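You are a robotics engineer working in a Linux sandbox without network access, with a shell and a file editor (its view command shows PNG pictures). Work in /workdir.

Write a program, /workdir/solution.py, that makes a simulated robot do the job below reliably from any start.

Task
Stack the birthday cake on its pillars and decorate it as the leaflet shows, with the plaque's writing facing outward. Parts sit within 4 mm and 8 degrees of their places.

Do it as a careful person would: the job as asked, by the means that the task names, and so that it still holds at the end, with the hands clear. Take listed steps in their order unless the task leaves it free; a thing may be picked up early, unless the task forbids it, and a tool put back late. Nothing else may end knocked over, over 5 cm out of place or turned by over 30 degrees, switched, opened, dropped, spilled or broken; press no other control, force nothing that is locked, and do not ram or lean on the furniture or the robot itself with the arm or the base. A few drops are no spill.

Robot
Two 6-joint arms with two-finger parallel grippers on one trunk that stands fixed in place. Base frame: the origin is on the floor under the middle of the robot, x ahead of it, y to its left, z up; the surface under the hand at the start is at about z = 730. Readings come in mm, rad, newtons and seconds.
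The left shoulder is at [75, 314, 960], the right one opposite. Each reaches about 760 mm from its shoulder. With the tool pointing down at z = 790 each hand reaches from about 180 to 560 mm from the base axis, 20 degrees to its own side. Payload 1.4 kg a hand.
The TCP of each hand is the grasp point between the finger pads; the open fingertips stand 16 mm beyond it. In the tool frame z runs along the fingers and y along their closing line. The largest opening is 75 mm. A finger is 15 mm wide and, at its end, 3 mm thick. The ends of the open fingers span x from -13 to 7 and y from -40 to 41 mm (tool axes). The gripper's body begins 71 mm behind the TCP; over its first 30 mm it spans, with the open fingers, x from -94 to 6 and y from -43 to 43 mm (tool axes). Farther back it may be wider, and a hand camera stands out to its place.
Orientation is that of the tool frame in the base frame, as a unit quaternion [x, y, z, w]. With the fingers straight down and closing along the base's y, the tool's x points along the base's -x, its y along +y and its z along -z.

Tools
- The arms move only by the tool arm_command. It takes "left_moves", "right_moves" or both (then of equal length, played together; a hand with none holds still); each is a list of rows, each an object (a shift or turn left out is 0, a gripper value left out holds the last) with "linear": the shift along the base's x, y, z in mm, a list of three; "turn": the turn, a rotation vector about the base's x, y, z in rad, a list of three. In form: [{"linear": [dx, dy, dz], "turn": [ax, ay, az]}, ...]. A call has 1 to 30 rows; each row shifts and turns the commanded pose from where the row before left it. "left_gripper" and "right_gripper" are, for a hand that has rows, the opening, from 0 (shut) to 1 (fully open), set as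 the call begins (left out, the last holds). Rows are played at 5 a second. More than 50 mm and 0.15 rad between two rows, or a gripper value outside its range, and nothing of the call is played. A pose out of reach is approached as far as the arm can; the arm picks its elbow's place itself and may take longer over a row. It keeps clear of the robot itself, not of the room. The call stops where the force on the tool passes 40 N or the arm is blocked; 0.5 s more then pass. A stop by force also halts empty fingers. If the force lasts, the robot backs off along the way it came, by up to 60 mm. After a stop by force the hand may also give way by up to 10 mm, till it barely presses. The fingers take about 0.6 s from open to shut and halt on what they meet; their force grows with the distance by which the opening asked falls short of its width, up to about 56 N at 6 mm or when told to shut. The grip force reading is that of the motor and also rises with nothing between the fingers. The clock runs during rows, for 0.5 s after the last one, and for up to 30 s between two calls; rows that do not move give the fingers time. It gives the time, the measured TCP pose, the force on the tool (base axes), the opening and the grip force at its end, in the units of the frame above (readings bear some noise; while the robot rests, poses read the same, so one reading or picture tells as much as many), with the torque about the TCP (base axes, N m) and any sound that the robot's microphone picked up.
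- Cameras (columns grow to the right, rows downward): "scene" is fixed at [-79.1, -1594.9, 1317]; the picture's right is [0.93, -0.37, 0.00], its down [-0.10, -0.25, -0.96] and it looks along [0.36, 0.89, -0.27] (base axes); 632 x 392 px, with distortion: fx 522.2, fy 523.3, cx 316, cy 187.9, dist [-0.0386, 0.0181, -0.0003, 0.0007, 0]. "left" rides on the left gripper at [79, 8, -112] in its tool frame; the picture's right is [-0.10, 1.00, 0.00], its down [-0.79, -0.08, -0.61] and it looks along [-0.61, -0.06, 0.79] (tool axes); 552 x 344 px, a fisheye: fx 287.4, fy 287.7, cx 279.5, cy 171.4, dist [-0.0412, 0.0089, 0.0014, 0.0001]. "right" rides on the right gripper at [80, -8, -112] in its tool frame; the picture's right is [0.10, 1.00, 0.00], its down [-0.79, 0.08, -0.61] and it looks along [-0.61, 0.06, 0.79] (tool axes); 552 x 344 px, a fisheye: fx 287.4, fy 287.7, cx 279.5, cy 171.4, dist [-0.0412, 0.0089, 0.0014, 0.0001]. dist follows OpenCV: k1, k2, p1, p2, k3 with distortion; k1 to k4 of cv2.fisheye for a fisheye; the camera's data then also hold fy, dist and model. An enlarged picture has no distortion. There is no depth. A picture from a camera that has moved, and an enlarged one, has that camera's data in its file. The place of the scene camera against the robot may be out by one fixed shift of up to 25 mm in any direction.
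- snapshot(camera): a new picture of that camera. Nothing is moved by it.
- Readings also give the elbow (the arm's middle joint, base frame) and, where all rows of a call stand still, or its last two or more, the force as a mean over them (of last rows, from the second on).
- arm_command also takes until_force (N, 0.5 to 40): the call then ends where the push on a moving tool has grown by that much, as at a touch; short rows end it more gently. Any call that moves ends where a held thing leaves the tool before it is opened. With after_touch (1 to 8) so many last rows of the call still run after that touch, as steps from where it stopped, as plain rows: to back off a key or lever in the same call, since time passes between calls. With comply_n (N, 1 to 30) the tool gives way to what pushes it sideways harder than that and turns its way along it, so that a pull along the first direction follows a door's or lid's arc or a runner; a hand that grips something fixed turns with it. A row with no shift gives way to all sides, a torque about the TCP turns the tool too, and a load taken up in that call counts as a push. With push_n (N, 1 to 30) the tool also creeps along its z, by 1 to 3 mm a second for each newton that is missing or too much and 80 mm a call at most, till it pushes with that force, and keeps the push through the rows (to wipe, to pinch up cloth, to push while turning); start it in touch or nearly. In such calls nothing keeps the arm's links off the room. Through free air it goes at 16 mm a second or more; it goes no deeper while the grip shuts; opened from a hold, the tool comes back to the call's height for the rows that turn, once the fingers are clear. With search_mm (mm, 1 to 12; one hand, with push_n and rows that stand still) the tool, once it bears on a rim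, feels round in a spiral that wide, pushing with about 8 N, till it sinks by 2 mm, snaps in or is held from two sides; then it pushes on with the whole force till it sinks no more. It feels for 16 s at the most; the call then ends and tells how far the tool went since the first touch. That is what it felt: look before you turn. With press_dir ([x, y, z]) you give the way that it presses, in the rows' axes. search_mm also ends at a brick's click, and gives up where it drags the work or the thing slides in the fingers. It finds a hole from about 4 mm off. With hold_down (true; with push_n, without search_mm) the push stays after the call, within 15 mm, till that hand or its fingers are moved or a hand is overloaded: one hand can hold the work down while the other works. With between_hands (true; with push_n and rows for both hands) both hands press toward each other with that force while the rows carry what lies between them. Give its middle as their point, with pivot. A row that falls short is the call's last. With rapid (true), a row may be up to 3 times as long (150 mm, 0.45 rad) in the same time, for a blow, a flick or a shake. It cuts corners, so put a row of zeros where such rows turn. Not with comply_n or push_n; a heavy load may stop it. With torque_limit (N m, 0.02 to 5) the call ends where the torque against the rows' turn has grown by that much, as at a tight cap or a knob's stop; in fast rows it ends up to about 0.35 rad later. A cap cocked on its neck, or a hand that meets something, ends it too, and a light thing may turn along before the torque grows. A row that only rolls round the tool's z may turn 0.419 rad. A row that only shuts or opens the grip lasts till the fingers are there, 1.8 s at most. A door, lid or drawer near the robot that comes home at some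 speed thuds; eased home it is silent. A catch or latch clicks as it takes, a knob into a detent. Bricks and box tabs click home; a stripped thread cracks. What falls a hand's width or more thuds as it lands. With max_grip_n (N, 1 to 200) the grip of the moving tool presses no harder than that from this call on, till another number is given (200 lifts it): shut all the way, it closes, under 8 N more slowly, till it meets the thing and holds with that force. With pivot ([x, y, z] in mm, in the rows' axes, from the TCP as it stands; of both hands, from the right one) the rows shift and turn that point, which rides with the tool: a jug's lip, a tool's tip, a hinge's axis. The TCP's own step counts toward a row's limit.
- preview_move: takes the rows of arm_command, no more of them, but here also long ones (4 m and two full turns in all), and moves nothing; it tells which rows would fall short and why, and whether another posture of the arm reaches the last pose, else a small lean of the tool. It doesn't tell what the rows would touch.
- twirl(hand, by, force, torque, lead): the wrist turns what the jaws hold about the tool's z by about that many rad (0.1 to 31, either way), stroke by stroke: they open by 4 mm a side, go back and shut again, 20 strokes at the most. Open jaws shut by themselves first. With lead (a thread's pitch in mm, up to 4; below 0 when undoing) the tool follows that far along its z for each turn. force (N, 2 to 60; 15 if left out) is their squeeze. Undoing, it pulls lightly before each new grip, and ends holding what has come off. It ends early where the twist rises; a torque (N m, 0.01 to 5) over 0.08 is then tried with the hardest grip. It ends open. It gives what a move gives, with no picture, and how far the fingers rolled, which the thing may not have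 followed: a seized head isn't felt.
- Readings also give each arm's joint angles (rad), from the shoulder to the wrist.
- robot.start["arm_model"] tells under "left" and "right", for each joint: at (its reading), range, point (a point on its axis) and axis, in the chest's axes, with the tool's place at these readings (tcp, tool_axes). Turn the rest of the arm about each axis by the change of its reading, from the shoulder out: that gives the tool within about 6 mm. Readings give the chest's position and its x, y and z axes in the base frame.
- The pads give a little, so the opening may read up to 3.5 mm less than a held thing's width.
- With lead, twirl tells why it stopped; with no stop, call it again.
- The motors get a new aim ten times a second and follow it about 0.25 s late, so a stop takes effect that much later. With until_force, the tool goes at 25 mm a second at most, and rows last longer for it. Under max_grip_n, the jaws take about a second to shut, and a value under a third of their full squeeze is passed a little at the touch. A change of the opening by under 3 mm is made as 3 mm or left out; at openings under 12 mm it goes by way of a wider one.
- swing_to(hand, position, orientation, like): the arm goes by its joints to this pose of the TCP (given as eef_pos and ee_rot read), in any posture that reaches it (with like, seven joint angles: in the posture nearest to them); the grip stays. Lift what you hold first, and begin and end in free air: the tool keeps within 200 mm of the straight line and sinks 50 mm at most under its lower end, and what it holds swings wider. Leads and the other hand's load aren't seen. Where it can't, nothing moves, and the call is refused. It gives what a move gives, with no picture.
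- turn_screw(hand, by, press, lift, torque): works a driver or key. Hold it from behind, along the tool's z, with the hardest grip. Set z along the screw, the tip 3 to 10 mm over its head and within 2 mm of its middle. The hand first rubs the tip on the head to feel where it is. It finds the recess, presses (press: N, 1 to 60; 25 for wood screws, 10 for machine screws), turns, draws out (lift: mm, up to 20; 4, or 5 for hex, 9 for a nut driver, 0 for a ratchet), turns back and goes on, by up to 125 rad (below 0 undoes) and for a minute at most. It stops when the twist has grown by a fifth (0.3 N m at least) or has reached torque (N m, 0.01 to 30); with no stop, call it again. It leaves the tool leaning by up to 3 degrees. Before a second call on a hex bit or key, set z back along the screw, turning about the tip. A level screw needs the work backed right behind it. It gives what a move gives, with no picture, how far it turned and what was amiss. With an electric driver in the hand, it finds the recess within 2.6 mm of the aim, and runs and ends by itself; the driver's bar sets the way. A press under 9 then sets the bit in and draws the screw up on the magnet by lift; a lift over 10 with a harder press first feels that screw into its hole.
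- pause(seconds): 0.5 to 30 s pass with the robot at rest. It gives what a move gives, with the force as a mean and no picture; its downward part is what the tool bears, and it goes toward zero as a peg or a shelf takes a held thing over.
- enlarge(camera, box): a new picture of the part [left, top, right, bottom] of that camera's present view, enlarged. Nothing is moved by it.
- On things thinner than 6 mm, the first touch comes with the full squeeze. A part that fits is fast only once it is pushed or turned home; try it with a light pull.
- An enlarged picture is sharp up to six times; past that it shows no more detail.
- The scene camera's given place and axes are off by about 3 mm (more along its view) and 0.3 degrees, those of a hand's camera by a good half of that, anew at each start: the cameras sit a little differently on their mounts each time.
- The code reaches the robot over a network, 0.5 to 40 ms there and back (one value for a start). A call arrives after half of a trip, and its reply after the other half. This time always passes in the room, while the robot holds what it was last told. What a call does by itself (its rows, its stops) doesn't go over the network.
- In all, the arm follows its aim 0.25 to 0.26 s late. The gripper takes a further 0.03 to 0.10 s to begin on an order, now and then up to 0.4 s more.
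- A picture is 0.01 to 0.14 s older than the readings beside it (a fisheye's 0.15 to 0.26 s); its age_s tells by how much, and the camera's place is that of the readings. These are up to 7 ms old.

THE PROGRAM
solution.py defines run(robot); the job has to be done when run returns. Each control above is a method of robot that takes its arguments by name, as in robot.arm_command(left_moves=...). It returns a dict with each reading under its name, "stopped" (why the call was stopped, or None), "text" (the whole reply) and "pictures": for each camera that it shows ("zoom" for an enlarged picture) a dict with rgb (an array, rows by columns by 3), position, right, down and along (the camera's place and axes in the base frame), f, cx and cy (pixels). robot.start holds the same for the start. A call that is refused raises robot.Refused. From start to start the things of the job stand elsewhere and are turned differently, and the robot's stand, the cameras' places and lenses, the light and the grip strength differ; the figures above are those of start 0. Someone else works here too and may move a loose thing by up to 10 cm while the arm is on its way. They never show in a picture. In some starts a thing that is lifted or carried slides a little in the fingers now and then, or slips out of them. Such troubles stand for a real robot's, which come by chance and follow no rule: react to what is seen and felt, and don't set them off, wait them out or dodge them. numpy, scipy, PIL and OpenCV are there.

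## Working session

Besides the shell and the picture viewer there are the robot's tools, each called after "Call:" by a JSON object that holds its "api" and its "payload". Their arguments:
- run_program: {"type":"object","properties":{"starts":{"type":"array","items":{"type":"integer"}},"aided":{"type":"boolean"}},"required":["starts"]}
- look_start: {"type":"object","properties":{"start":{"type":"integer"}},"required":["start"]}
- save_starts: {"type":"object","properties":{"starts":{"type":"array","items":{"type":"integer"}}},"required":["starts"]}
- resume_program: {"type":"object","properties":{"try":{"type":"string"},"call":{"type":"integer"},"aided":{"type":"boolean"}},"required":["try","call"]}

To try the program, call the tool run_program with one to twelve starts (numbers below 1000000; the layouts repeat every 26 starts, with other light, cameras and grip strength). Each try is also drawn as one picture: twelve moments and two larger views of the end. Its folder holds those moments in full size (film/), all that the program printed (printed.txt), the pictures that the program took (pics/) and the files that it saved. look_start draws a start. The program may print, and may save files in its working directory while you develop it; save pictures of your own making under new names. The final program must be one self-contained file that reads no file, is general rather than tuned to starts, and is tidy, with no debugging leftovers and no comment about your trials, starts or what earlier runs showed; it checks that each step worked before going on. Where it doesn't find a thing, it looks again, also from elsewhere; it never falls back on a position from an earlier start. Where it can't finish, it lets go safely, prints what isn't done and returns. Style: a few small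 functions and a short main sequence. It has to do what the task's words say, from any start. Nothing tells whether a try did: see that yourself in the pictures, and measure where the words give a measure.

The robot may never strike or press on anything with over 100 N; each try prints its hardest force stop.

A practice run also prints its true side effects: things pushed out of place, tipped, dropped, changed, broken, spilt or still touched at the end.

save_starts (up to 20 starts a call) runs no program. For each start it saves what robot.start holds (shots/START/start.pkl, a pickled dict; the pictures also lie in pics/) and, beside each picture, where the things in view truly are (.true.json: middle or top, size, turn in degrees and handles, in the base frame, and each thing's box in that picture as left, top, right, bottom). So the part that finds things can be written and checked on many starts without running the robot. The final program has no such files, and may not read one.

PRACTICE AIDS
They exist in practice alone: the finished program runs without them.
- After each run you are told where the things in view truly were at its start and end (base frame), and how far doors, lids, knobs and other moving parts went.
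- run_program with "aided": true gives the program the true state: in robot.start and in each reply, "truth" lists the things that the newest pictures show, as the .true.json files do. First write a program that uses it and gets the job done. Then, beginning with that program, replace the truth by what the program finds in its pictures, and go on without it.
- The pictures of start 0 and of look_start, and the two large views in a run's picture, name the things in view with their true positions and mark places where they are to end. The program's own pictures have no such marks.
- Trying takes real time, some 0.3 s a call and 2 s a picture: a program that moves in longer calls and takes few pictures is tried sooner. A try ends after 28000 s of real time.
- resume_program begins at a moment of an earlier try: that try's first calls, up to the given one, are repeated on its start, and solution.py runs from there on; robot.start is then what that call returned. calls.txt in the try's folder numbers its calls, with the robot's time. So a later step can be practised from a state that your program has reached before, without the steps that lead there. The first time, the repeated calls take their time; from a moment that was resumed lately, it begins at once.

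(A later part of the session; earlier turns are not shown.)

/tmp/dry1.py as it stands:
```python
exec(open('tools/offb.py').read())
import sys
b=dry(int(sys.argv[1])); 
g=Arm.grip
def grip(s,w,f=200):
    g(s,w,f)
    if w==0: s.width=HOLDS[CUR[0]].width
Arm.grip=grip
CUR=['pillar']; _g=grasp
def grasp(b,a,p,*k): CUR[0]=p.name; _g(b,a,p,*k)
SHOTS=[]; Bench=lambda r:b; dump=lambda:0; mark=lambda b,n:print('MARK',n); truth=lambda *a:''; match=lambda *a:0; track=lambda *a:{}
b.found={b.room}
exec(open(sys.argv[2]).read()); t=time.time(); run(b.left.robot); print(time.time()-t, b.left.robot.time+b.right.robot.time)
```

```bash
cd /workdir; cat src/5_world.py src/6_parts.py
```

```text
# ---------------------------------------------------------------- the bench

class Bench:
    """Both arms and all things, at first with only a rough idea of where these stand."""

    def __init__(self, robot):
        self.belief = Belief()
        self.left, self.right = Arm(robot, "left", self.belief), Arm(robot, "right", self.belief)
        self.things, self.found, self.homes = [], set(), {}
        furniture = [box([150, 1200], [-900, 700], [TABLE, 690]), box([-150, 163], [-440, 440], [820, 910])]
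        self.room = self.add("room", ([Solid(piece) for piece in furniture], []), None, (0, 0, 0), [0] * 6)
        self.cake = self.add("large tier", large_tier(), None, (610, -10, TABLE + 90), LOST)
        self.stand = self.add("stand", holder(lathe([(0, 63), (-55, 63)]), PILLAR_SEATS, 6.8), None, (520, -270, TABLE + 55), LOST)
        self.tier = self.add("small tier", small_tier(), self.stand, -PLATE_BOTTOM * UP, SEATED)
        self.block = self.add("block", holder(box([-57, 57], [-58, 58], [0, -49]), BLOCK_SEATS[:3], 5.6), None, (480, -450, TABLE + 49), LOST)
        self.pillars = [self.add("pillar", pillar(), self.block, seat, SEATED) for seat in BLOCK_SEATS[:3]]
        self.plaque = self.add("plaque", plaque(), self.block, BLOCK_SEATS[3], SEATED)
        self.tray = self.add("tray", holder(box([-76, 76], [-130, 130], [0, -32]), TRAY_SEATS, 3.5), None, (510, 290, TABLE + 32), LOST)
        models = {"pink rose": rose("pink"), "yellow rose": rose("yellow"), "crown": crown(), "candle": candle()}
        for name, seat in zip(TRAY, TRAY_SEATS):
            self.add(name, models[name], self.tray, seat, SEATED)
        self.beyond = self.add("rest of the table", ([Solid(box([-150, 300], [-85, -400], [0, 130]))], []), None, (0, 0, 0), [0] * 6)
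        self.found.add(self.room)

    def add(self, name, model, parent, place, sigma):
        thing = Thing(self.belief, name, *model).put(parent, frame(place), sigma)
        self.things.append(thing)
        if parent:
            self.homes[thing] = parent, np.array(place, float)
        return thing

    def other(self, arm):
        return self.left if arm is self.right else self.right

    def held(self, arm):
        return self.group(arm)[1:]

    def in_hand(self, arm):
        """What a picture can tell of the hand: its load, or else its fingertips where they are wide apart."""
        return self.held(arm) or arm.body[:2] * (arm.width > 43)

    def group(self, root):
        """The thing and all that stands on it."""
        return [root] + [member for thing in self.things if thing.parent is root for member in self.group(thing)]

    def standing(self, *but):
        return [thing for root in self.found for thing in self.group(root) if thing not in but]

    def obstacles(self):
        return self.standing() + [thing for arm in (self.left, self.right) for thing in arm.body + self.held(arm)]


class Clearance:
    """Tells how far a hand, with its arm and its load, would be from the things round it.

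    Fingers set to a `width` are meant to work close to things, and count as 6 mm farther off than they are.
    """

    def __init__(self, bench, arm, width=None, but=(), load=()):
        other = bench.other(arm)
        self.things = bench.standing(*but) + other.body + [other.camera] + bench.held(other)
        self.arm, self.around = arm, [(s, t.pose()) for t in self.things for s in t.solids if s.planes is not None]
        self.centres = np.array([apply(T, solid.centre) for solid, T in self.around])
        self.radii = np.array([solid.radius for solid, _ in self.around])
        half = (arm.width if width is None else width) / 2
        self.hand = [(s, frame([0, y, 0]), 6 * bool(width and y and s in t.solids[:2]))
                     for t, y in zip(arm.body + [arm.camera], (half, -half, 0, 0)) for s in t.solids]
        self.hand += [(s, inv(arm.pose()) @ t.pose(), 0) for t in load for s in t.solids if s.planes is not None]

    def at(self, q, most=30.0):
        T, joints, _ = self.arm.chain(q)
        links, gap = np.r_[np.linspace(joints[4], joints[3], 3), np.linspace(joints[3], joints[2], 6)[1:]], most
        for solid, on_tool, allowance in self.hand:
            pose = T @ on_tool
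            for k in np.flatnonzero(norm(self.centres - apply(pose, solid.centre), axis=1) < self.radii + solid.radius + gap):
                other, relative = self.around[k][0], inv(self.around[k][1]) @ pose
                gap = min(gap, allowance + other.distance(apply(relative, solid.points)).min(),
                          allowance + solid.distance(apply(inv(relative), other.points)).min())
        for k in np.flatnonzero(norm(self.centres - links[:, None], axis=2).min(0) < self.radii + 45 + gap):
            gap = min(gap, self.around[k][0].distance(apply(inv(self.around[k][1]), links)).min() - 45)
        return gap

    def along(self, path, most=30.0):
        return -np.inf if path is None else min(self.at(q, most) for q in path)


def travel(bench, arm, goal):
    """Take the hand to the goal by the shortest clear way that leads over one stop near each end."""
    room, ends = Clearance(bench, arm, load=bench.held(arm)), [arm.q, arm.posture(goal)]
    if ends[1] is None:
        raise Trouble(f"the {arm.side} arm cannot reach")
    poses, gaps = [arm.pose(), goal], [room.at(q) for q in ends]

    def clear(path):
        for q in path[::2] + path[1::2]:
            T = arm.fk(q)
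            needed = min(margin, *(gap - 2 + 0.4 * norm((T - end)[:2, 3]) for gap, end in zip(gaps, poses)))
            if room.at(q, needed) < needed:
                return False
        return True

    @functools.cache
    def leg(end, stop):
        """From an end straight up, and then aside to the stop."""
        corners = [raised(poses[end], 30)] * int(stop[2] > 30) + [frame(stop) @ poses[end]]
        path = arm.line(corners, 25, ends[end]) if any(stop) else []
        return [ends[end]] + path if path is not None and clear(path) else None

    shifts = [polar(radius, angle, z) for z in (0, 30, 60, 100, 150) for radius, angle in [(0, 0), *((80, a) for a in range(0, 360, 60))]]
    length = lambda pair: norm(pair[0]) + norm(pair[1]) + norm(poses[0][:3, 3] + pair[0] - goal[:3, 3] - pair[1])
    routes = sorted(itertools.product(map(tuple, shifts), repeat=2), key=length)
    for margin in (22, 14, 7):
        leg.cache_clear()
        for first, last in itertools.islice(((a, b) for a, b in routes if leg(0, a) and leg(1, b)), 150):
            out, back = leg(0, first), leg(1, last)
            middle = list(np.linspace(out[-1], back[-1], int(np.abs(out[-1] - back[-1]).max() / 0.07) + 2))
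            if clear(middle[1:-1]):
                return arm.follow(eased(out[1:] + middle[1:-1] + back[::-1]))
    raise Trouble(f"no clear way for the {arm.side} arm")


def park(bench, arm):
    side = 1 if arm is bench.left else -1
    pose = frame([270, 430 * side, 990], pointing(30 * side, 5))
    if norm((pose - arm.pose())[:3, 3]) > 100:
        travel(bench, arm, pose)


def root_of(thing):
    return root_of(thing.parent) if isinstance(thing.parent, Thing) else thing


def slacken(part, sigma):
    """Allow for a held part to have shifted between the pads, and to have swung about them."""
    part.loosen(sigma, UP * HOLDS[part.name].height)


def watch(bench, arm, thing, point, half):
    """Take a close picture of the thing, of what stands with it and of the hand. Returns how well each one fits."""
    for part in bench.held(arm):
        slacken(part, HELD)
    view = View(arm, point, half)
    return track(view, bench.group(root_of(thing)) + bench.in_hand(arm), bench.obstacles(), bench.belief.save())


def viewpoint(point, azimuth, pitch, distance, lean=22):
    """The tool pose from which the hand's camera sees the point in the free half of its picture."""
    R = pointing(azimuth, pitch)
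    return frame(point - R @ (distance * rot([0, -np.radians(lean), 0])[:, 2] + EYE), R)


def recognise(bench, view, root):
    """Seek a thing, with all that stands on it, anywhere near its believed place in the picture."""
    group, prior = bench.group(root), bench.belief.save()
    marks = landmarks(view, group)
    for motion in search(view, marks, root.pose()[:3, 3], 150, 0.63 if root in (bench.tray, bench.block) else 0.42):
        if align(view, marks, prior, motion) > 0.6:
            fits = track(view, group, set(bench.obstacles() + group), prior)
            if fits and np.mean(list(fits.values())) > 0.45:
                return True
        bench.belief.restore(prior)
    return False


def find(bench, arm, root):
    """Find a thing afresh, looking from one place after another."""
    park(bench, bench.other(arm))
    root.put(None, root.pose(), LOST)
    middle = root.pose()[:3, 3]
    for shift, side in itertools.product(([0, 0, 0], [-90, 0, 0], [80, 0, 0], [0, 90, 0], [0, -90, 0]), (0, 25)):
        azimuth = arm.azimuth(middle + shift) + (side if arm is bench.left else -side)
        poses = [viewpoint(middle + shift, azimuth, pitch, distance) for distance in (400, 320) for pitch in (15, 25, 35, 5)]
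        for pose in [pose for pose in poses if arm.posture(pose) is not None][:1]:
            travel(bench, arm, pose)
            view = View(arm)
            track(view, bench.in_hand(arm), arm.body, bench.belief.save())
            if recognise(bench, view, root):
                bench.found.add(root)
                return
    raise Hopeless(f"the {root.name} was not found")


def confirm(bench, view, root):
    """Make sure that a thing, with all that stands on it, is within two centimetres of its believed place."""
    group, obstacles, prior = bench.group(root), bench.obstacles(), bench.belief.save()
    match(view, group, obstacles, prior)
    fits = track(view, group, obstacles, prior)
    if not fits or np.mean(list(fits.values())) < 0.45:
        bench.belief.restore(prior)
        raise Moved(view.arm, root)


def approach(bench, arm, thing, pose):
    """Go to a pose near the thing and see that it still stands there. Returns that picture."""
    travel(bench, arm, pose)
    root_of(thing).loosen(NUDGED)
    view = View(arm, apply(arm.pose(), 40 * UP), 110)
    confirm(bench, view, root_of(thing))
    return view


# ---------------------------------------------------------------- placing parts

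def rate(arm, room, pose, rise, sight):
    """How good a tool pose is, from `rise` above it down to it: by its clearance, view and joint angles."""
    q = arm.posture(raised(pose, rise))
    path = None if q is None else arm.line([pose], 25, q)
    if path is None:
        return -np.inf
    eye, spots = apply(pose, EYE), sight + np.outer([0, 12, 24], UP)
    blind = sum(hidden(eye, spots, room.things, margin=margin).sum() for margin in (2.0, 7.0))
    stretched = max(0, 1 - min(q[2], path[-1][2])) + max(0, q[3] - 1.25)
    twisted = abs(path[-1][5]) + 2 * abs(path[-1][4] - np.pi / 2)
    gap = room.along([q] + path, 12.0)
    return min(gap, 4 * gap - 9) - blind - 20 * stretched - twisted


def choose(bench, arm, part, place, along=()):
    """The hand's pitch and its azimuths for taking the part, unless it has it, and for having it at the place.

    Where things go `along` with the part, the hand keeps its azimuth.
    """
    hold, best = HOLDS[part.name], (-np.inf,)
    ends, pitches = [(place, Clearance(bench, arm, hold.opening, but=[part, *along]))], hold.pitches
    if part.parent is arm:
        pitches = [np.degrees(np.arctan2(-part.local()[0, 2], -part.local()[2, 2]))]
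    else:
        ends.insert(0, (part.pose(), Clearance(bench, arm, hold.opening, but=[part])))
    azimuths = [[bearing(T[:3, 0])] if part is bench.plaque else arm.azimuth((place if along else T)[:3, 3]) + np.arange(-75, 76, 15)
                for T, _ in ends]
    for rank, pitch in enumerate(pitches):
        scores = np.array([[rate(arm, room, frame(T[:3, 3] + UP * hold.height, pointing(azimuth, pitch)), hold.pin + 25, T[:3, 3] + UP * 4)
                            for azimuth in angles] for (T, room), angles in zip(ends, azimuths)])
        first, last = [scores.min(0).argmax()] * 2 if along else scores.argmax(1)[[0, -1]]
        best = max(best, (min(scores[0, first], scores[-1, last]) - 0.4 * rank, pitch, azimuths[0][first], azimuths[-1][last]))
        if best[0] > 7:
            break
    print('  choose', part.name, np.round(best, 1))  # dev
    if best[0] < -6:
        raise Unreachable(f"there is no way to bring the {part.name} to its place")
    return best[1:]


def headroom(part):
    """How far the hand has to rise from its hold for the fingertips to clear the part."""
    return max(solid.points[:, 2].max() for solid in part.solids) - HOLDS[part.name].height + 22


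def gripped(arm, part):
    return abs(arm.width - HOLDS[part.name].width) < 4


def grasp(bench, arm, part, azimuth, pitch):
    """Shut the fingers on a standing part; from then on the part belongs to the hand."""
    hold = HOLDS[part.name]
    pose = lambda height: frame(apply(part.pose(), UP * hold.height) + UP * height, pointing(azimuth, pitch))
    arm.grip(hold.opening)
    approach(bench, arm, part, pose(headroom(part) + 25))
    for height, aim, step, tries in ((headroom(part), headroom(part), 10, 1), (4, 0, 8, 4)):
        arm.move(pose(height), step=step)
        fits = watch(bench, arm, part, pose(0)[:3, 3], 55)
        print(' fit', round(fits.get(part, 0), 2), end='')  # dev
        if fits.get(part, 0) < 0.3:
            raise Trouble(f"the {part.name} is not to be seen")
        arm.settle(pose(aim), tries=tries)
    print('  grasp err', difference(arm.pose(), pose(0))[:3], end='')  # dev
    arm.grip(0, hold.force)
    arm.grip(0, hold.force)
    print(' width', arm.width, 'cam', bench.belief.x[arm.camera.index][:3])  # dev
    if not gripped(arm, part):
        arm.grip(hold.opening)
        raise Trouble(f"the {part.name} is not in the fingers")
    on_tool = inv(arm.pose()) @ part.pose() @ frame(R=turned(azimuth - bearing(part.pose()[:3, 0])))
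    on_tool[1, 3] -= apply(on_tool, UP * hold.height)[1]
    slacken(part.put(arm, on_tool, [0] * 6), GRASPED)


def draw_out(arm, part):
    start, pin = arm.pose(), HOLDS[part.name].pin
    arm.move(raised(start, pin + 4), step=4, learn=False)
    arm.move(raised(start, pin + 25), step=12)


def refit(bench, view, part):
    """Fit the held part in a picture; it may have slid or swung between the pads."""
    belief, obstacles, base, start = bench.belief, bench.obstacles(), part.base, part.local()
    pivot, state = apply(start, UP * HOLDS[part.name].height), belief.save()
    slacken(part, BUMPED)
    guesses = [(track(view, [part], obstacles, belief.save()).get(part, 0) + 0.12, base, belief.save())]
    for angle in (0, 0.25, -0.25, 0.5, -0.5):
        belief.restore(state)
        slacken(part.put(view.arm, frame(pivot, rot([0, angle, 0])) @ frame(-pivot) @ start, [0] * 6), SLID)
        prior = belief.save()
        match(view, [part], obstacles, prior, 12)
        guesses.append((track(view, [part], obstacles, prior).get(part, 0), part.base, belief.save()))
    fit, part.base, state = max(guesses, key=lambda guess: guess[0])
    belief.restore(state)
    print('  refit', np.round([100 * g[0] for g in guesses]), difference(part.local(), start) * [1, 1, 1, 57, 57, 57])  # dev
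    if fit < 0.35:
        raise Trouble(f"the {part.name} is not to be seen in the fingers")


class Insertion:
    """A held part on its way into a hole."""

    def __init__(self, bench, arm, part, support, seat, azimuth):
        self.bench, self.arm, self.part, self.support, self.seat, self.azimuth = bench, arm, part, support, seat, azimuth
        self.pin, self.felt = HOLDS[part.name].pin, np.zeros(3)

    def hole(self):
        return apply(self.support.pose(), self.seat)

    def on_tool(self):
        """The part's pose in the tool frame: as it is seen, shifted by what has been felt."""
        return frame(self.felt) @ self.part.local()

    def tip(self):
        return apply(self.on_tool(), -UP * self.pin)

    def miss(self):
        return apply(self.arm.pose(), self.tip()) - self.hole()

    def pose(self, height, way=UP):
        """The tool pose that has the part upright with the pin's tip so high over the hole."""
        azimuth = bearing(self.support.pose()[:3, 0]) if self.part is self.bench.plaque else self.azimuth
        return frame(self.hole() + way * height + UP * self.pin, turned(azimuth)) @ inv(self.on_tool())

    def sight(self):
        root_of(self.support).loosen([0.4, 0.4, 0, 0, 0, 0])
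        fits = watch(self.bench, self.arm, self.support, self.hole() + UP * 12, 62)
        print(' fits', round(fits.get(self.part, 0), 2), round(fits.get(self.support, 0), 2), end='')  # dev
        if fits.get(self.part, 0) < 0.3 or fits.get(self.support, 1) < 0.3:
            raise Trouble(f"the {self.part.name} or its hole is not where it should be")

    def line_up(self):
        """Hover over the hole until the pictures agree, then dip the tip into it."""
        arm, slant = self.arm, self.arm.slant(self.hole())
        arm.move(self.pose(9, slant), step=8)
        for _ in range(4):
            self.sight()
            before = self.miss()
            print('   hover', (before - slant * before[2])[:2], round(before[2], 1), end='')  # dev
            arm.settle(self.pose(np.clip(before[2], 4, 8), slant), self.tip())
            print(' ->', (self.miss() - slant * self.miss()[2])[:2], round(self.miss()[2], 1))  # dev
            if norm(self.miss() - before) < 2.5:
                break
        arm.nudge(self.pose(-3, slant), self.tip(), learn=False)

    def lower(self, depth, force, step):
        self.arm.haul(self.arm.pose(), self.pose(-depth), self.tip(), -force * UP, step)

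    def enter(self):
        """Press lightly, and tell whether the pin has sunk in."""
        print('   in', self.miss(), end='')  # dev
        self.lower(10, 1.5, 3)
        print(self.miss(), end='')  # dev
        if self.miss()[2] > -6.5:
            self.arm.shake()
            print(' shaken', self.miss(), end='')  # dev
        self.bench.belief.loosen(self.arm.drift, self.arm.DRIFT / 2)
        slacken(self.part, BUMPED)
        self.sight()
        print(' seen', self.miss(), np.degrees(self.part.pose()[:2, 2]), end='')  # dev
        return self.miss()[2] < -5 and norm(self.miss()[:2]) < 6.5

    def push_home(self):
        self.lower(self.pin, 2, 4)
        print('   down', self.miss() + UP * self.pin, end='')  # dev
        for _ in range(3):
            self.lower(self.pin, 5, 5)
            print('   pushed', self.miss() + UP * self.pin, self.arm.load(self.tip()))  # dev
            if self.miss()[2] + self.pin < 3.5 + norm(self.felt) and norm(self.miss()[:2]) < 9:
                return True
            self.arm.shake()
        return False

    def back_off(self):
        """Lift the pin. Where it has met the surface, that tells its distance better than a picture can."""
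        height, sight = self.miss()[2], self.tip() - EYE
        if height > -8:
            self.felt = self.felt - sight * np.clip(0.8 * (height + 0.5), -3, 3) / (self.arm.pose()[2, :3] @ sight)
        print('\n  MISSED', round(height, 1), self.felt)  # dev
        self.arm.move(raised(self.arm.pose(), 8 - min(height, 0)), step=4, learn=False)


def let_go(bench, arm, part, support, seat):
    """Open the fingers, lift the hand off and see that the part sits in its place."""
    arm.relax()
    arm.grip(HOLDS[part.name].opening)
    spin = bearing((inv(support.pose()) @ part.pose())[:3, 0]) * (part is not bench.plaque)
    part.put(support, frame(seat, turned(spin)), [0.3, 0.3, 1.5, 0.025, 0.025, 0.02])
    arm.move(raised(arm.pose(), headroom(part) + 8), step=8)
    fits = watch(bench, arm, part, apply(part.pose(), UP * 15), 60)
    print('  left', round(fits.get(part, 0), 2), bench.belief.x[part.index][:3], np.degrees(bench.belief.x[part.index][3:]))  # dev
    if fits.get(part, 0) < 0.35:
        find(bench, arm, root_of(part))
        if watch(bench, arm, part, apply(part.pose(), UP * 15), 60).get(part, 1) < 0.3:
            part.put(None, part.pose(), LOST)
            raise Hopeless(f"the {part.name} does not sit in its place")


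def set_in(bench, arm, part, support, seat, azimuth):
    insertion = Insertion(bench, arm, part, support, seat, azimuth)
    refit(bench, approach(bench, arm, support, insertion.pose(25)), part)
    for _ in range(4):
        insertion.line_up()
        if insertion.enter() and insertion.push_home():
            return let_go(bench, arm, part, support, seat)
        insertion.back_off()
    raise Trouble(f"the {part.name} does not go into its hole")


def transfer(bench, arm, name, support, seat):
    """Fill the seat with the part in the hand, or else with the nearest free one of that name."""
    if any(thing.parent is support and norm(thing.base[:3, 3] - seat) < 1 for thing in bench.things):
        return
    free = bench.held(arm) or [thing for thing in bench.things if thing.name == name and thing.parent in (bench.block, bench.tray)]
    if not free:
        raise Hopeless(f"no {name} is left")
    park(bench, bench.other(arm))
    part = min(free, key=lambda thing: norm(thing.pose()[:3, 3] - arm.points[0]))
    pitch, taking, setting = choose(bench, arm, part, support.pose() @ frame(seat))
    if part.parent is not arm:
        grasp(bench, arm, part, taking, pitch)
        draw_out(arm, part)
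    set_in(bench, arm, part, support, seat, setting)


def put_back(bench, arm):
    """Return the part in the hand, if there is one, to where it came from."""
    for part in bench.held(arm):
        holder, seat = bench.homes[part]
        set_in(bench, arm, part, holder, seat, choose(bench, arm, part, holder.pose() @ frame(seat))[2])


def withdraw(bench, arm):
    """Lift the hand clear after a mishap. A part that has left its fingers is looked for where it came from."""
    for part in bench.held(arm):
        if not gripped(arm, part):
            part.put(bench.homes[part][0], frame(bench.homes[part][1]), SEATED)
    room = Clearance(bench, arm, load=bench.held(arm))
    with contextlib.suppress(Trouble):
        for _ in range(6):
            if room.at(arm.q) < 10:
                arm.move(raised(arm.pose(), 15), step=4, learn=False)
```

```bash
cd /workdir; cat src/3_vision.py src/4_models.py
```

```text
# ---------------------------------------------------------------- vision

# Weights on log red, green and blue that make a colour stand out, and the contrast to expect of it.
COLOURS = {"pink": ((1, -2, 1), 0.8), "yellow": ((0, 1, -1), 0.7), "blue": ((-1, 0, 1), 0.8), "cream": ((-1, 2, -1), 0.8),
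           "white": ((-1.075, -0.06, 0.985), 0.2), "dark": ((-0.5, -0.4, -0.1), 0.4), "light": ((0.5, 0.4, 0.1), 0.25)}


class View:
    """A picture from a hand camera, whole or enlarged round a point; valid while that arm rests."""

    def __init__(self, arm, point=None, half=None):
        self.arm = arm
        arm.belief.loosen(arm.drift, [0.0008] * 6)
        if point is None:
            self.take(arm.robot.snapshot(camera=arm.side)["pictures"][arm.side])
        else:
            self.take(arm.robot.start["pictures"][arm.side], arm.zero)
            size = np.clip(half * self.f[0] / norm(point - self.pose()[:3, 3]), 35, 150)
            centre = np.clip(self.project(point), size, np.array(self.log.shape[1::-1]) - size)
            corners = [int(v) for v in (*(centre - size), *(centre + size))]
            self.take(arm.robot.enlarge(camera=arm.side, box=corners)["pictures"]["zoom"])

    def take(self, picture, q=None):
        self.log = np.log(cv2.GaussianBlur(picture["rgb"].astype(np.float32), (0, 0), 0.8) + 8)
        self.f = np.array([picture["f"], picture.get("fy", picture["f"])])
        self.c, self.dist = np.array([picture["cx"], picture["cy"]]), picture.get("dist")
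        axes = Rotation.from_matrix(np.array([picture[k] for k in ("right", "down", "along")]).T).as_matrix()
        self.on_tool = inv(self.arm.as_read(self.arm.q if q is None else q)) @ frame(picture["position"], axes)

    def pose(self):
        return self.arm.camera.pose() @ self.on_tool

    def project(self, X, pose=None):
        X = apply(inv(self.pose() if pose is None else pose), X)
        if self.dist is None:
            return X[..., :2] / np.maximum(X[..., 2:], 1) * self.f + self.c
        r = norm(X[..., :2], axis=-1, keepdims=True) + 1e-9
        angle = np.arctan2(r, X[..., 2:])
        return X[..., :2] / r * angle * np.polyval([*self.dist[::-1], 1], angle ** 2) * self.f + self.c

    def channel(self, colour):
        weights, contrast = COLOURS[colour]
        return self.log @ np.float32(weights) / contrast

    def inside(self, uv):
        framed = np.all((uv > 3) & (uv < np.array(self.log.shape[1::-1]) - 4), -1)
        return framed if self.dist is None else framed & (norm(uv - self.c, axis=-1) < 285)

    def spots(self, colour, radius):
        """How much each pixel looks like the middle of a spot of that colour and size."""
        image = cv2.GaussianBlur(self.channel(colour), (0, 0), 0.35 * radius)
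        ring = [cv2.warpAffine(image, np.c_[np.eye(2), polar(1.8 * radius + 1, angle)[:2]], image.shape[::-1],
                               borderMode=cv2.BORDER_REPLICATE) for angle in range(0, 360, 30)]
        spots = image - np.sort(ring, axis=0)[-3 if colour == "dark" else -5]
        for thing in self.arm.body[:2]:
            for solid in thing.solids:
                uv = self.project(apply(thing.pose(), solid.points))
                cv2.fillConvexPoly(spots, cv2.convexHull(np.int32(np.clip(uv, -9999, 9999))), 0)
        return spots


def hidden(eye, X, things, owners=None, margin=1.0):
    """Which of the points X do the things hide from the eye? No point is hidden by its owner."""
    result = np.zeros(len(X), bool)
    rays = (X - eye) / norm(X - eye, axis=1)[:, None]
    for thing in things:
        T = thing.pose()
        for solid in (s for s in thing.solids if s.planes is not None):
            centre = apply(T, solid.centre) - eye
            near = centre @ centre - (rays @ centre) ** 2 < (solid.radius + margin) ** 2
            if owners is not None:
                near &= owners != id(solid) + id(thing)
            if near.any():
                result[near] |= solid.hides(apply(inv(T), eye), apply(inv(T), X[near]), margin)
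    return result


def outlines(view, things, obstacles):
    """Points on the visible outlines of the things: (thing, solid, local points, normals in the picture)."""
    found, X, pose = [], [], view.pose()
    for thing in things:
        T = thing.pose()
        for solid in (s for s in thing.solids if s.colours):
            uv = view.project(apply(T, solid.points), pose)
            if not view.inside(uv).any() or apply(inv(pose) @ T, solid.points)[:, 2].min() < 10:
                continue
            hull = cv2.convexHull(np.float32(uv), returnPoints=False).ravel()
            sides = np.roll(uv[hull], -1, 0) - uv[hull]
            ends = np.r_[0, np.cumsum(norm(sides, axis=1) + 1e-9)]
            along = np.linspace(0, ends[-1], int(np.clip(ends[-1] / 5, 10, 70)), endpoint=False)
            k = np.searchsorted(ends, along, "right") - 1
            share = ((along - ends[k]) / np.diff(ends)[k])[:, None]
            points = (1 - share) * solid.points[hull[k]] + share * solid.points[np.roll(hull, -1)[k]]
            normals = sides[k] @ [[0, -1], [1, 0]] / np.diff(ends)[k, None]
            found.append((thing, solid, points, normals))
            X.append(apply(T, points))
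    if not found:
        return []
    X = np.concatenate(X)
    owners = np.concatenate([[id(solid) + id(thing)] * len(points) for thing, solid, points, _ in found])
    seen = view.inside(view.project(X)) & ~hidden(pose[:3, 3], X, obstacles, owners)
    seen = np.split(seen, np.cumsum([len(item[2]) for item in found]))
    return [(t, s, p[keep], n[keep]) for (t, s, p, n), keep in zip(found, seen) if keep.sum() > 2]


def sensitivity(view, thing, X, normals):
    """How the states move the points' pixels along the normals; also their pixels and pixels per mm."""
    pose = view.pose()
    uv, *moved = view.project(X + np.r_[np.zeros((1, 3)), np.eye(3)][:, None] * 0.01, pose)
    g = ((moved - uv) * normals).sum(-1).T / 0.01
    return np.c_[g, np.cross(X, g)] @ (thing.twists() - view.arm.camera.twists()), uv, norm(g, axis=1)


def find_edges(images, uv, normals, reach, span):
    """Along each normal, the offset at which one of the images falls most, and by how much it falls."""
    steps, rows = np.linspace(-1, 1, 31), np.arange(len(uv))
    offsets = steps * reach[:, None]
    pixels = [(uv[:, None] + (offsets + side * span[:, None])[..., None] * normals[:, None]).transpose(2, 0, 1)[::-1] for side in (-1, 1)]
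    fall = np.max([np.subtract(*(ndimage.map_coordinates(image, at, order=1, mode="nearest") for at in pixels)) for image in images], 0)
    peaks = (fall[:, 1:-1] >= fall[:, :-2]) & (fall[:, 1:-1] >= fall[:, 2:])
    k = (np.clip(fall[:, 1:-1], 0, 0.8) * peaks * (1 - 0.7 * steps[1:-1] ** 2)).argmax(1) + 1
    a, b, c = fall[rows, k - 1], fall[rows, k], fall[rows, k + 1]
    fine = np.clip(0.5 * (a - c) / np.minimum(a - 2 * b + c, -1e-6), -0.5, 0.5)
    return offsets[rows, k] + fine * reach / 15, b * peaks[rows, k - 1]


def track(view, things, obstacles, prior, widest=7.0):
    """Fit the belief to the outlines in a picture. Returns the share of each thing's outline that fits."""
    belief = view.arm.belief
    P, images = belief.P, {colour: view.channel(colour) for colour in COLOURS}
    for number, narrowing in enumerate([1, 0.7, 0.45, 0.3, 0.15, 0, 0]):
        if number % 2 == 0:
            samples = outlines(view, things, obstacles)
        rows, fits = [], {}
        for thing, solid, points, normals in samples:
            H, uv, scale = sensitivity(view, thing, apply(thing.pose(), points), normals)
            sigma = np.hypot(solid.sigma * scale, 0.3)
            doubt = np.minimum(3 * np.sqrt(np.abs((H @ P * H).sum(1))), widest * scale)
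            reach = narrowing * doubt + 3 * sigma + 1
            offset, fall = find_edges([images[colour] for colour in solid.colours], uv, normals, reach, np.maximum(1.2, reach / 12))
            trust = np.clip(4 * fall - 0.5, 0, 1) / (1 + (2.5 * offset / reach) ** 2) ** (1 + (narrowing < 0.4))
            rows.append((H, offset, trust / sigma ** 2 * min(1, 8 / len(uv))))
            fits.setdefault(thing, []).extend((fall > 0.2) & (np.abs(offset) < 2 * sigma + 0.3))
        if rows:
            belief.update(prior, *(np.concatenate(column) for column in zip(*rows)))
    return {thing: np.mean(fit) for thing, fit in fits.items() if len(fit) > 12}


def match(view, things, obstacles, prior, span=18):
    """Fit the belief coarsely by sliding the things' outlines over the picture as a whole."""
    samples, pose = outlines(view, things, obstacles), view.pose()
    grid = np.arange(-span, span + 1, 1.5)
    shifts, score, slopes = box(grid, grid, [-10, -5, 0, 5, 10]) @ pose[:3, :3].T, 0, {}
    if not samples:
        return
    X = [apply(thing.pose(), points) for thing, _, points, _ in samples]
    blur = 1.2 * view.f[0] / np.median(norm(np.concatenate(X) - pose[:3, 3], axis=1))
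    for colour in {solid.colours[0] for _, solid, _, _ in samples}:
        slopes[colour] = np.stack(np.gradient(cv2.GaussianBlur(view.channel(colour), (0, 0), blur))[::-1], -1) * 2.5 * blur
    for (_, solid, _, normals), points in zip(samples, X):
        some = slice(0, None, len(points) // 12 + 1)
        uv = view.project(points[some] + shifts[:, None], pose)
        u, v = np.int32(np.clip(uv + 0.5, 0, np.array(view.log.shape[1::-1]) - 1)).transpose(2, 0, 1)
        score += (np.clip(-(slopes[solid.colours[0]][v, u] * normals[some]).sum(-1), -0.1, 0.4) * view.inside(uv)).sum(1)
    shift = shifts[np.argmax(score * (1 - 0.2 * norm(shifts, axis=1) / span))]
    aims = [view.project(points.mean(0) + shift, pose) for points in X]
    for _ in range(3):
        rows = []
        for (thing, _, points, _), aim in zip(samples, aims):
            H, uv, scale = sensitivity(view, thing, apply(thing.pose(), [points.mean(0)] * 2), np.eye(2))
            rows.append((H, aim - uv[0], 1 / len(aims) / scale ** 2))
        view.arm.belief.update(prior, *(np.concatenate(column) for column in zip(*rows)))


def landmarks(view, group):
    """The group's visible marks in a picture: (thing, its point, map of likely middles, pixels per mm)."""
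    found, maps, eye = [], {}, view.pose()[:3, 3]
    for thing in group:
        for point, colour, radius in thing.marks:
            if hidden(eye, apply(thing.pose(), [point]), [other for other in group if other is not thing]).any():
                continue
            scale = view.f[0] / norm(apply(thing.pose(), point) - eye)
            key = colour, 1.25 ** round(np.log(np.clip(radius * scale, 2, 50)) / np.log(1.25))
            if key not in maps:
                maps[key] = view.spots(*key)
            found.append((thing, point, maps[key], scale))
    return found


def search(view, marks, middle, span, swing):
    """Try the marks at all shifts and turns about the middle; yields the likeliest motions."""
    grid = np.arange(-span, span + 1, 5.0)
    shifts, turns = box(grid, grid, [0]), [rot(UP * angle) for angle in np.arange(-swing, swing + 0.01, 0.07)]
    score = 0
    for thing, point, spots, scale in marks:
        spots = ndimage.maximum_filter(np.clip(spots, 0, 0.5), int(8 * scale) | 1)
        spots = cv2.GaussianBlur(spots, (0, 0), 2.5 * scale)
        X = middle + np.array([R @ (apply(thing.pose(), point) - middle) for R in turns])
        uv = view.project(X[:, None] + shifts)
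        score += view.inside(uv) * ndimage.map_coordinates(spots, uv.transpose(2, 0, 1)[::-1], order=1)
    for _ in range(5):
        turn, shift = np.unravel_index(score.argmax(), score.shape)
        yield frame(middle + shifts[shift], turns[turn]) @ frame(-middle)
        score[max(turn - 3, 0):turn + 4, norm(shifts - shifts[shift], axis=1) < 15] = 0


def align(view, marks, prior, motion):
    """Fit the belief coarsely to the marks, first seeking them where the motion takes them.

    Returns the share of the marks that were met.
    """
    marks = [mark for mark in marks if view.inside(view.project(apply(motion @ mark[0].pose(), mark[1])))]
    for reach in (10, 8, 5, 4):
        met = []
        for thing, point, spots, scale in marks:
            guess, size = view.project(apply(motion @ thing.pose(), point)), int(reach * scale) + 2
            if view.inside(guess):
                patch = cv2.getRectSubPix(spots, (2 * size + 1,) * 2, guess)
                offset = np.array(np.unravel_index(patch.argmax(), patch.shape))[::-1] - size
                if patch.max() > 0.1 and norm(offset) < size - 0.5:
                    met.append((thing, point, guess + offset, 1 / (0.5 + 4 * scale ** 2 + 0.1 * offset @ offset)))
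        for _ in range(3 if met else 0):
            rows = []
            for thing, point, spot, weight in met:
                H, uv, _ = sensitivity(view, thing, apply(thing.pose(), [point, point]), np.eye(2))
                rows.append((H, spot - uv[0], np.full(2, weight)))
            view.arm.belief.update(prior, *(np.concatenate(column) for column in zip(*rows)))
        motion = np.eye(4)
    return len(met) / max(len(marks), 4)


# ---------------------------------------------------------------- the things
# A tier's frame lies in the middle of its top; a part's frame is where it meets the surface that it stands in.

TABLE = 730.0
PILLAR_SEATS = [polar(50, angle) for angle in (0, 120, -120)]
ROSE_SEATS = {"pink": [polar(94, angle) for angle in (-60, 60, -140, 140)],
              "yellow": [polar(94, angle) for angle in (-20, 20, -100, 100)]}
PLAQUE_SEAT = polar(92, 180)
CANDLE_SEATS = [polar(42, angle) for angle in (-60, 0, -120, 60, 180, 120)]
BLOCK_SEATS = np.array([(-28, -30, 0), (28, 30, 0), (28, -30, 0), (-28, 30, 2)])
TRAY_SEATS = box([-50.7, 0, 50.7], [104, 52, 0, -52, -104], [0])
TRAY = (["pink rose", "yellow rose"] * 2 + ["yellow rose", "pink rose", "yellow rose", "pink rose", "crown"]
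        + ["candle"] * 6)
PILLAR_HEIGHT, PLATE_TOP, PLATE_BOTTOM = 62.2, -55.5, -58.6

# How unsure a pose is (mm, rad): of a thing on the table, of a part in a hole, and of one between the pads.
LOST, NUDGED = [70, 70, 0.4, 0, 0, 0.3], [1, 1, 0, 0, 0, 0.006]
SEATED = [0.3, 0.3, 0.2, 0.008, 0.008, 0.01]
GRASPED, HELD = [0.6, 0.25, 0.5, 0.01, 0.03, 0.02], [0.12, 0.1, 0.12, 0.004, 0.008, 0.004]
BUMPED, SLID = [0.3, 0.2, 0.4, 0.02, 0.04, 0.01], [2.5, 0.3, 4, 0.02, 0.1, 0.02]


def holes(seats, bore, rim):
    """Outlines and marks of chamfered holes in the icing."""
    return ([Solid(lathe([(z, radius)], seat), colour, 0.25) for seat in seats
             for z, radius, colour in ((0, rim, "white"), (-1, bore, "dark"))], [(seat, "dark", bore + 1) for seat in seats])


def holder(points, seats, bore):
    """A piece of wood with holes in its top."""
    return [Solid(points), *(Solid(lathe([(0, bore)], seat), "dark", 0.5) for seat in seats)], [(seat, "dark", bore) for seat in seats]


def large_tier():
    roses, pillars = holes(ROSE_SEATS["pink"] + ROSE_SEATS["yellow"], 3.4, 5.5), holes(PILLAR_SEATS, 5.4, 7.5)
    body = [Solid(lathe([(0, 111), (-2, 116), (-7, 118), (-55, 118)]), "white", 1.0),
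            Solid(lathe([(-55, 119), (-78, 123)])), Solid(lathe([(-78, 140), (-90, 140)])),
            Solid(box([-3.5, 3.5], [-20.75, 20.75], [0]) + PLAQUE_SEAT, "dark", 0.25)]
    return body + roses[0] + pillars[0], roses[1] + pillars[1]


def small_tier():
    candles, centre = holes(CANDLE_SEATS, 2.9, 5.0), holes([np.zeros(3)], 3.6, 5.5)
    body = [Solid(lathe([(0, 56.8), (-2, 61.3), (-6.5, 63.1), (-35.1, 63.1)]), "white light", 0.6),
            Solid(lathe([(-35.1, 63.2)]), "cream"), Solid(lathe([(-38, 62), (-51, 62)])), Solid(lathe([(-51, 67), (PLATE_TOP, 67)])),
            Solid(lathe([(PLATE_TOP, 84), (PLATE_BOTTOM, 84)]), "white", 0.4),
            *(Solid(lathe([(-74, 3), (-71, 6), (PLATE_BOTTOM, 6)], seat), "white") for seat in PILLAR_SEATS)]
    return body + candles[0] + centre[0], candles[1] + centre[1]


def pin(length, radius, taper):
    """A pin, and once more its tip, so that this counts for more."""
    tip = [(-length, 0.3 * radius), (taper - length, radius)]
    return [Solid(lathe(tip + [(top, radius)]), "white", 0.25) for top in (2, taper - length + 1)]


def pillar():
    profiles = [(0, 12.7), (4.1, 13), (4.8, 12.2)], [(2, 10.45), (50, 10.45)], [(47, 12.5), (60.5, 12.5), (PILLAR_HEIGHT, 11)]
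    return ([*pin(42.7, 4.8, 6), *(Solid(lathe(profile), "white dark light") for profile in profiles), Solid(lathe([(60.6, 6.6)]), "dark")],
            [(UP * PILLAR_HEIGHT, "dark", 5.5), (UP * 58, "white", 13), (UP * 5, "white", 13)])


def plaque():
    corners = [np.r_[x, (polar(6, angle)[:2] + [20, 11]) * [sy, sz] + [0, 17]]
               for x in (-2.5, 2.5) for sy in (-1, 1) for sz in (-1, 1) for angle in range(0, 91, 30)]
    return [Solid(box([-2.5, 2.5], [-19.5, 19.5], [-12, 0]), "dark"), Solid(corners, "dark")], []


def rose(colour):
    head = lathe([(0, 6), (3, 12.4), (9, 16), (16.4, 16.2), (20, 9.3)])
    return [*pin(23.7, 3, 3.2), Solid(head, colour, 0.9), Solid(lathe([(20.8, 3.2)]), "light", 0.2)], [(UP * 12, colour, 14)]


def crown():
    body = [Solid(lathe([(0, 12.9), (16, 14.2)]), "yellow"), Solid(lathe([(16, 14.2), (31, 15.5)]))]
    return [*pin(24, 3.05, 3.2), *body], [(UP * 14, "yellow", 14)]


def candle():
    profiles = [(2, 6.9), (12, 7.35)], [(11.6, 3.9), (55, 4), (58.5, 2)]
    return [*pin(19, 2.4, 3), *(Solid(lathe(profile), "blue") for profile in profiles), Solid(lathe([(58, 0.6), (60, 0.6)]))], [(UP * 7, "blue", 6)]


# How each part is held: grip height, opening, width between the pads, squeeze, length of its pin, hand pitches.
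Hold = collections.namedtuple("Hold", "height opening width force pin pitches")
HOLDS = {"pillar": Hold(47, 45, 22.5, 35, 42.7, (25, 30, 20, 35, 40, 45, 50, 55)),
         "plaque": Hold(26, 72, 50.4, 20, 12, (20, 15, 25, 30, 35, 40, 45)),
         "pink rose": Hold(19, 48, 30, 20, 23.7, (25, 30, 20, 35, 15, 40)),
         "yellow rose": Hold(19, 48, 30, 20, 23.7, (25, 30, 20, 35, 15, 40)),
         "crown": Hold(21, 46, 28.5, 20, 24, (30, 35, 25, 40, 45, 20)),
         "candle": Hold(32, 24, 6.4, 25, 19, (30, 35, 25, 40, 45, 20))}
```

```bash
cd /workdir; cat tools/dry1.py tools/res.py tools/shot.py; cat /tmp/s2.py; cat /tmp/ed.py; ls tools; ls runs | tail -20
```

```text
exec(open('tools/offb.py').read())
import sys
exec(open('src/9_main.py').read())
b=dry(int(sys.argv[1])); 
g=Arm.grip
def grip(s,w,f=200):
    g(s,w,f)
    if w==0: s.width=HOLDS[CUR[0]].width
Arm.grip=grip
CUR=['pillar']; _g=grasp
def grasp(b,a,p,*k): CUR[0]=p.name; _g(b,a,p,*k)
class Ones(dict):
    def get(s,k,d=0): return 1.0
SHOTS=[]; Bench=lambda r:b; dump=lambda:0; mark=lambda b,n:0; match=lambda *a:0; track=lambda *a:Ones(); refit=lambda *a:0
b.found={b.room}
exec(open('tools/run9.py').read()); t=time.time(); run(b.left.robot); print(time.time()-t, b.left.robot.time+b.right.robot.time)
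# res.py RUNDIR MARK runfile : build a solution that resumes from a mark; prints the call number
import sys,pickle,glob,zlib,base64
run,name,body=sys.argv[1:4]
s=pickle.load(open(f'runs/{run}/marks.pkl','rb'))[name]
src=''.join(open(f).read() for f in sorted(glob.glob('src/[1-9]_*.py'))+['tools/dev.py','tools/log.py'])
open('solution.py','w').write(src+f'\nFROM={name!r}\nSTATE={base64.b64encode(zlib.compress(pickle.dumps(s)))!r}\n'+open(body).read())
calls=[l.split() for l in open(f'runs/{run}/calls.txt') if l.split()[-1]=='pause']
print(run,'call',min(calls,key=lambda l:abs(float(l[1])-s['clock'])),s['clock'])
# offline access to the logged pictures: b,view,things=shot('037_start29',5)
exec(open('tools/offb.py').read())
_keep=(track,View.take); exec(open('tools/log.py').read()); track,View.take=_keep
np.set_printoptions(precision=2,suppress=True,linewidth=200)
_cache={}
def shots(run):
    if run not in _cache: _cache[run]=pickle.load(open(f'runs/{run}/shots.pkl','rb'))
    return _cache[run][1]
def shot(run,n,post=False):
    s=shots(run)[n]; b=_rebuild(Stub(None),_cache[run][0],s['prior']); v=View.__new__(View)
    v.arm=getattr(b,s['side']); v.f,v.c,v.dist,v.on_tool=s['f'],s['c'],s['dist'],s['on_tool']
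    v.rgb=cv2.imdecode(s['image'],1); v.log=np.log(cv2.GaussianBlur(v.rgb.astype(np.float32),(0,0),0.8)+8)
    if post and 'x' in s: b.belief.x=s['x'].copy()
    A=_all(b); return b,v,[A[k] for k in s.get('things',[])]
import sys
exec(open('tools/offb.py').read())
from scipy.optimize import differential_evolution
b=layout(17); decorate(b); L,R=b.left,b.right
L.q=L.posture(frame([270,430,990],pointing(30,5))); R.q=R.posture(frame([270,-430,990],pointing(-30,5)))
b.block.put(None,frame([375,-415,779]),[0]*6); b.found.add(b.block)
def slot(B,phi,psi,roll,gap=11):
    Rm=pointing(B+180,90-phi,roll); side=-np.sign(Rm[2,1]); n=-side*Rm[:,1]
    Rm=rot(n*np.radians(psi))@Rm
    c=np.array([-3,side*gap/2,16.5-(11-6.5*abs(np.sin(np.radians(psi))))/np.cos(np.radians(psi))])
    return frame(polar(84,B,PLATE_BOTTOM)-Rm@c,Rm),c
def aik(a,T):
    """closed-form seed"""
    w=apply(T,[-44,0,-186.]); az=np.radians(a.azimuth(w)); z=rot(-UP*az)@T[:3,2]
    j5=np.pi/2+np.arcsin(z[1])*SG; tilt=np.arctan2(z[0],-z[2])
    best=None
    for j6 in (0,1.4,-1.4):
        q=np.array([az,0.8,1.4,1.0-tilt,j5,j6]); e=norm(difference(T,a.fk(q))[3:])
        if best is None or e<best[0]: best=(e,q)
    return a.joints(T,best[1])
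q=L.zero.copy(); q[4]+=0.3; SG=np.sign((rot(-UP*q[0])@L.fk(q)[:3,2])[1])
def lagof(a,q,c,F):
    J=a.jacobian(q,apply(a.fk(q),c)); dq=J[:3].T@F/a.STIFFNESS; dq=dq+np.sign(dq)*a.play*0.85
    return norm(a.jacobian(q)[:3]@dq),q+dq
def pts(a,gap=14):
    return np.concatenate([s.points+[0,y,0] for t,y in zip(a.body+[a.camera],(gap/2,-gap/2,0,0)) for s in t.solids])
P=pts(L)[::2]
def cyl(X,c,r,z0,z1): return np.maximum(norm(X[:,:2]-c[:2],axis=1)-r,np.maximum(z0-X[:,2],X[:,2]-z1))
def gap(a,q,C,tier):
    T,J,_=a.chain(q); X=apply(T,P); K=np.r_[np.linspace(J[4],J[3],3),np.linspace(J[3],J[2],6)[1:]]
    X=np.r_[X,K]; rad=np.r_[np.zeros(len(P)),np.full(len(K),45)]
    C=np.array(C); far=norm(X-T[:3,3],axis=1)>30
    d=[X[:,2]-730,np.maximum(X[:,0]-150,np.maximum(820-X[:,2],X[:,2]-900)),cyl(X,C,120,730,820),cyl(X,C,140,730,742),cyl(X,C,110,730,841),np.where(far,cyl(X,C,62,730,883),99),
       np.maximum(np.abs(X[:,:2]-C-[-92,0])-[3,26],(X[:,2]-854)[:,None]).max(1),
       cyl(X,np.array([375,-415]),75,730,779),np.maximum(np.abs(X[:,:2]-[518,247])-[76,130],(X[:,2]-762)[:,None]).max(1),
       np.maximum(np.abs(X[:,:2]-[543,247])-[33,112],(X[:,2]-822)[:,None]).max(1),np.where(far,cyl(X,tier,63,tier[2]-55,tier[2])+3,99)]
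    return (np.min(d,0)-rad).min()
def hand(a,C,Tt,B,phi,psi,roll,show=False):
    G,c=slot(B,phi,psi,roll); m=[]
    for p in (np.r_[Tt,844],np.r_[Tt,965],np.r_[C,970],np.r_[C,942]):
        q=aik(a,frame(p)@G)
        if q is None: return -5+len(m)*0.2
        l,qc=lagof(a,q,c,3*UP-polar(1+3*np.tan(np.radians(phi))*0.7,B)); g=gap(a,q,C,p)
        jm=min(np.minimum(qc-a.range[:,0],a.range[:,1]-qc).min(),np.minimum(q-a.range[:,0],a.range[:,1]-q).min())
        m.append(min((g-5)/10,(70-l)/15,(jm-0.1)/0.15,(min(q[2],qc[2])-0.5)/0.3,(2.7-q[2])/0.2))
        if show: print('   ',a.side,p,q,'gap %.0f lag %.0f jm %.2f'%(g,l,jm))
    return min(m)
def score(x,rl,rr,dmax,show=False):
    C,Tt=x[:2],x[2:4]
    pen=min((norm(C-Tt)-210)/5,(dmax-norm(C-[60,300]))/10+1.2,(norm(Tt-[375,-415])-150)/10,(norm(C-[375,-415])-225)/10)
    if pen<0: return 10-pen
    return -min(pen+1,hand(L,C,Tt,x[4],x[5],x[6],rl,show),hand(R,C,Tt,x[4]-180,x[7],x[8],rr,show))
if __name__=='__main__':
  name,rl,rr,dmax=sys.argv[1],*map(float,sys.argv[2:5])
  tb={'side':[(270,480),(-330,-170)],'front':[(270,330),(-200,0)],'back':[(480,600),(-220,0)]}[name]
  bd=[(300,400) if name=='back' else (380,540),(-90,-25)]+tb+[(70,150),(12,35),(-45,45),(12,35),(-45,45)]
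  r=differential_evolution(score,bd,args=(rl,rr,dmax),popsize=8,maxiter=70,seed=1,polish=False,tol=0)
  print(sys.argv[1:],'margin %.2f'%-r.fun,r.x.round(0)); score(r.x,rl,rr,dmax,True)
def sub(f,a,b):
    s=open(f).read(); assert s.count(a)==1,(f,a,s.count(a)); open(f,'w').write(s.replace(a,b))
ba.py
base.py
calib.py
dev.py
dry1.py
errm.py
hy.py
kin.py
last.sh
log.py
mont.py
off.py
offb.py
plot.py
raw.py
replay.py
res.py
run8.py
run9.py
shape.py
shot.py
t_cake.py
tab.py
vis.py
043_start60
043_start63
043_start65
043_start70
043_start72
043_start76
044_start57
044_start70
044_start76
044_start8
045_start78
045_start79
045_start80
045_start81
046_start79
046_start82
046_start84
046_start85
046_start87
046_start88
```

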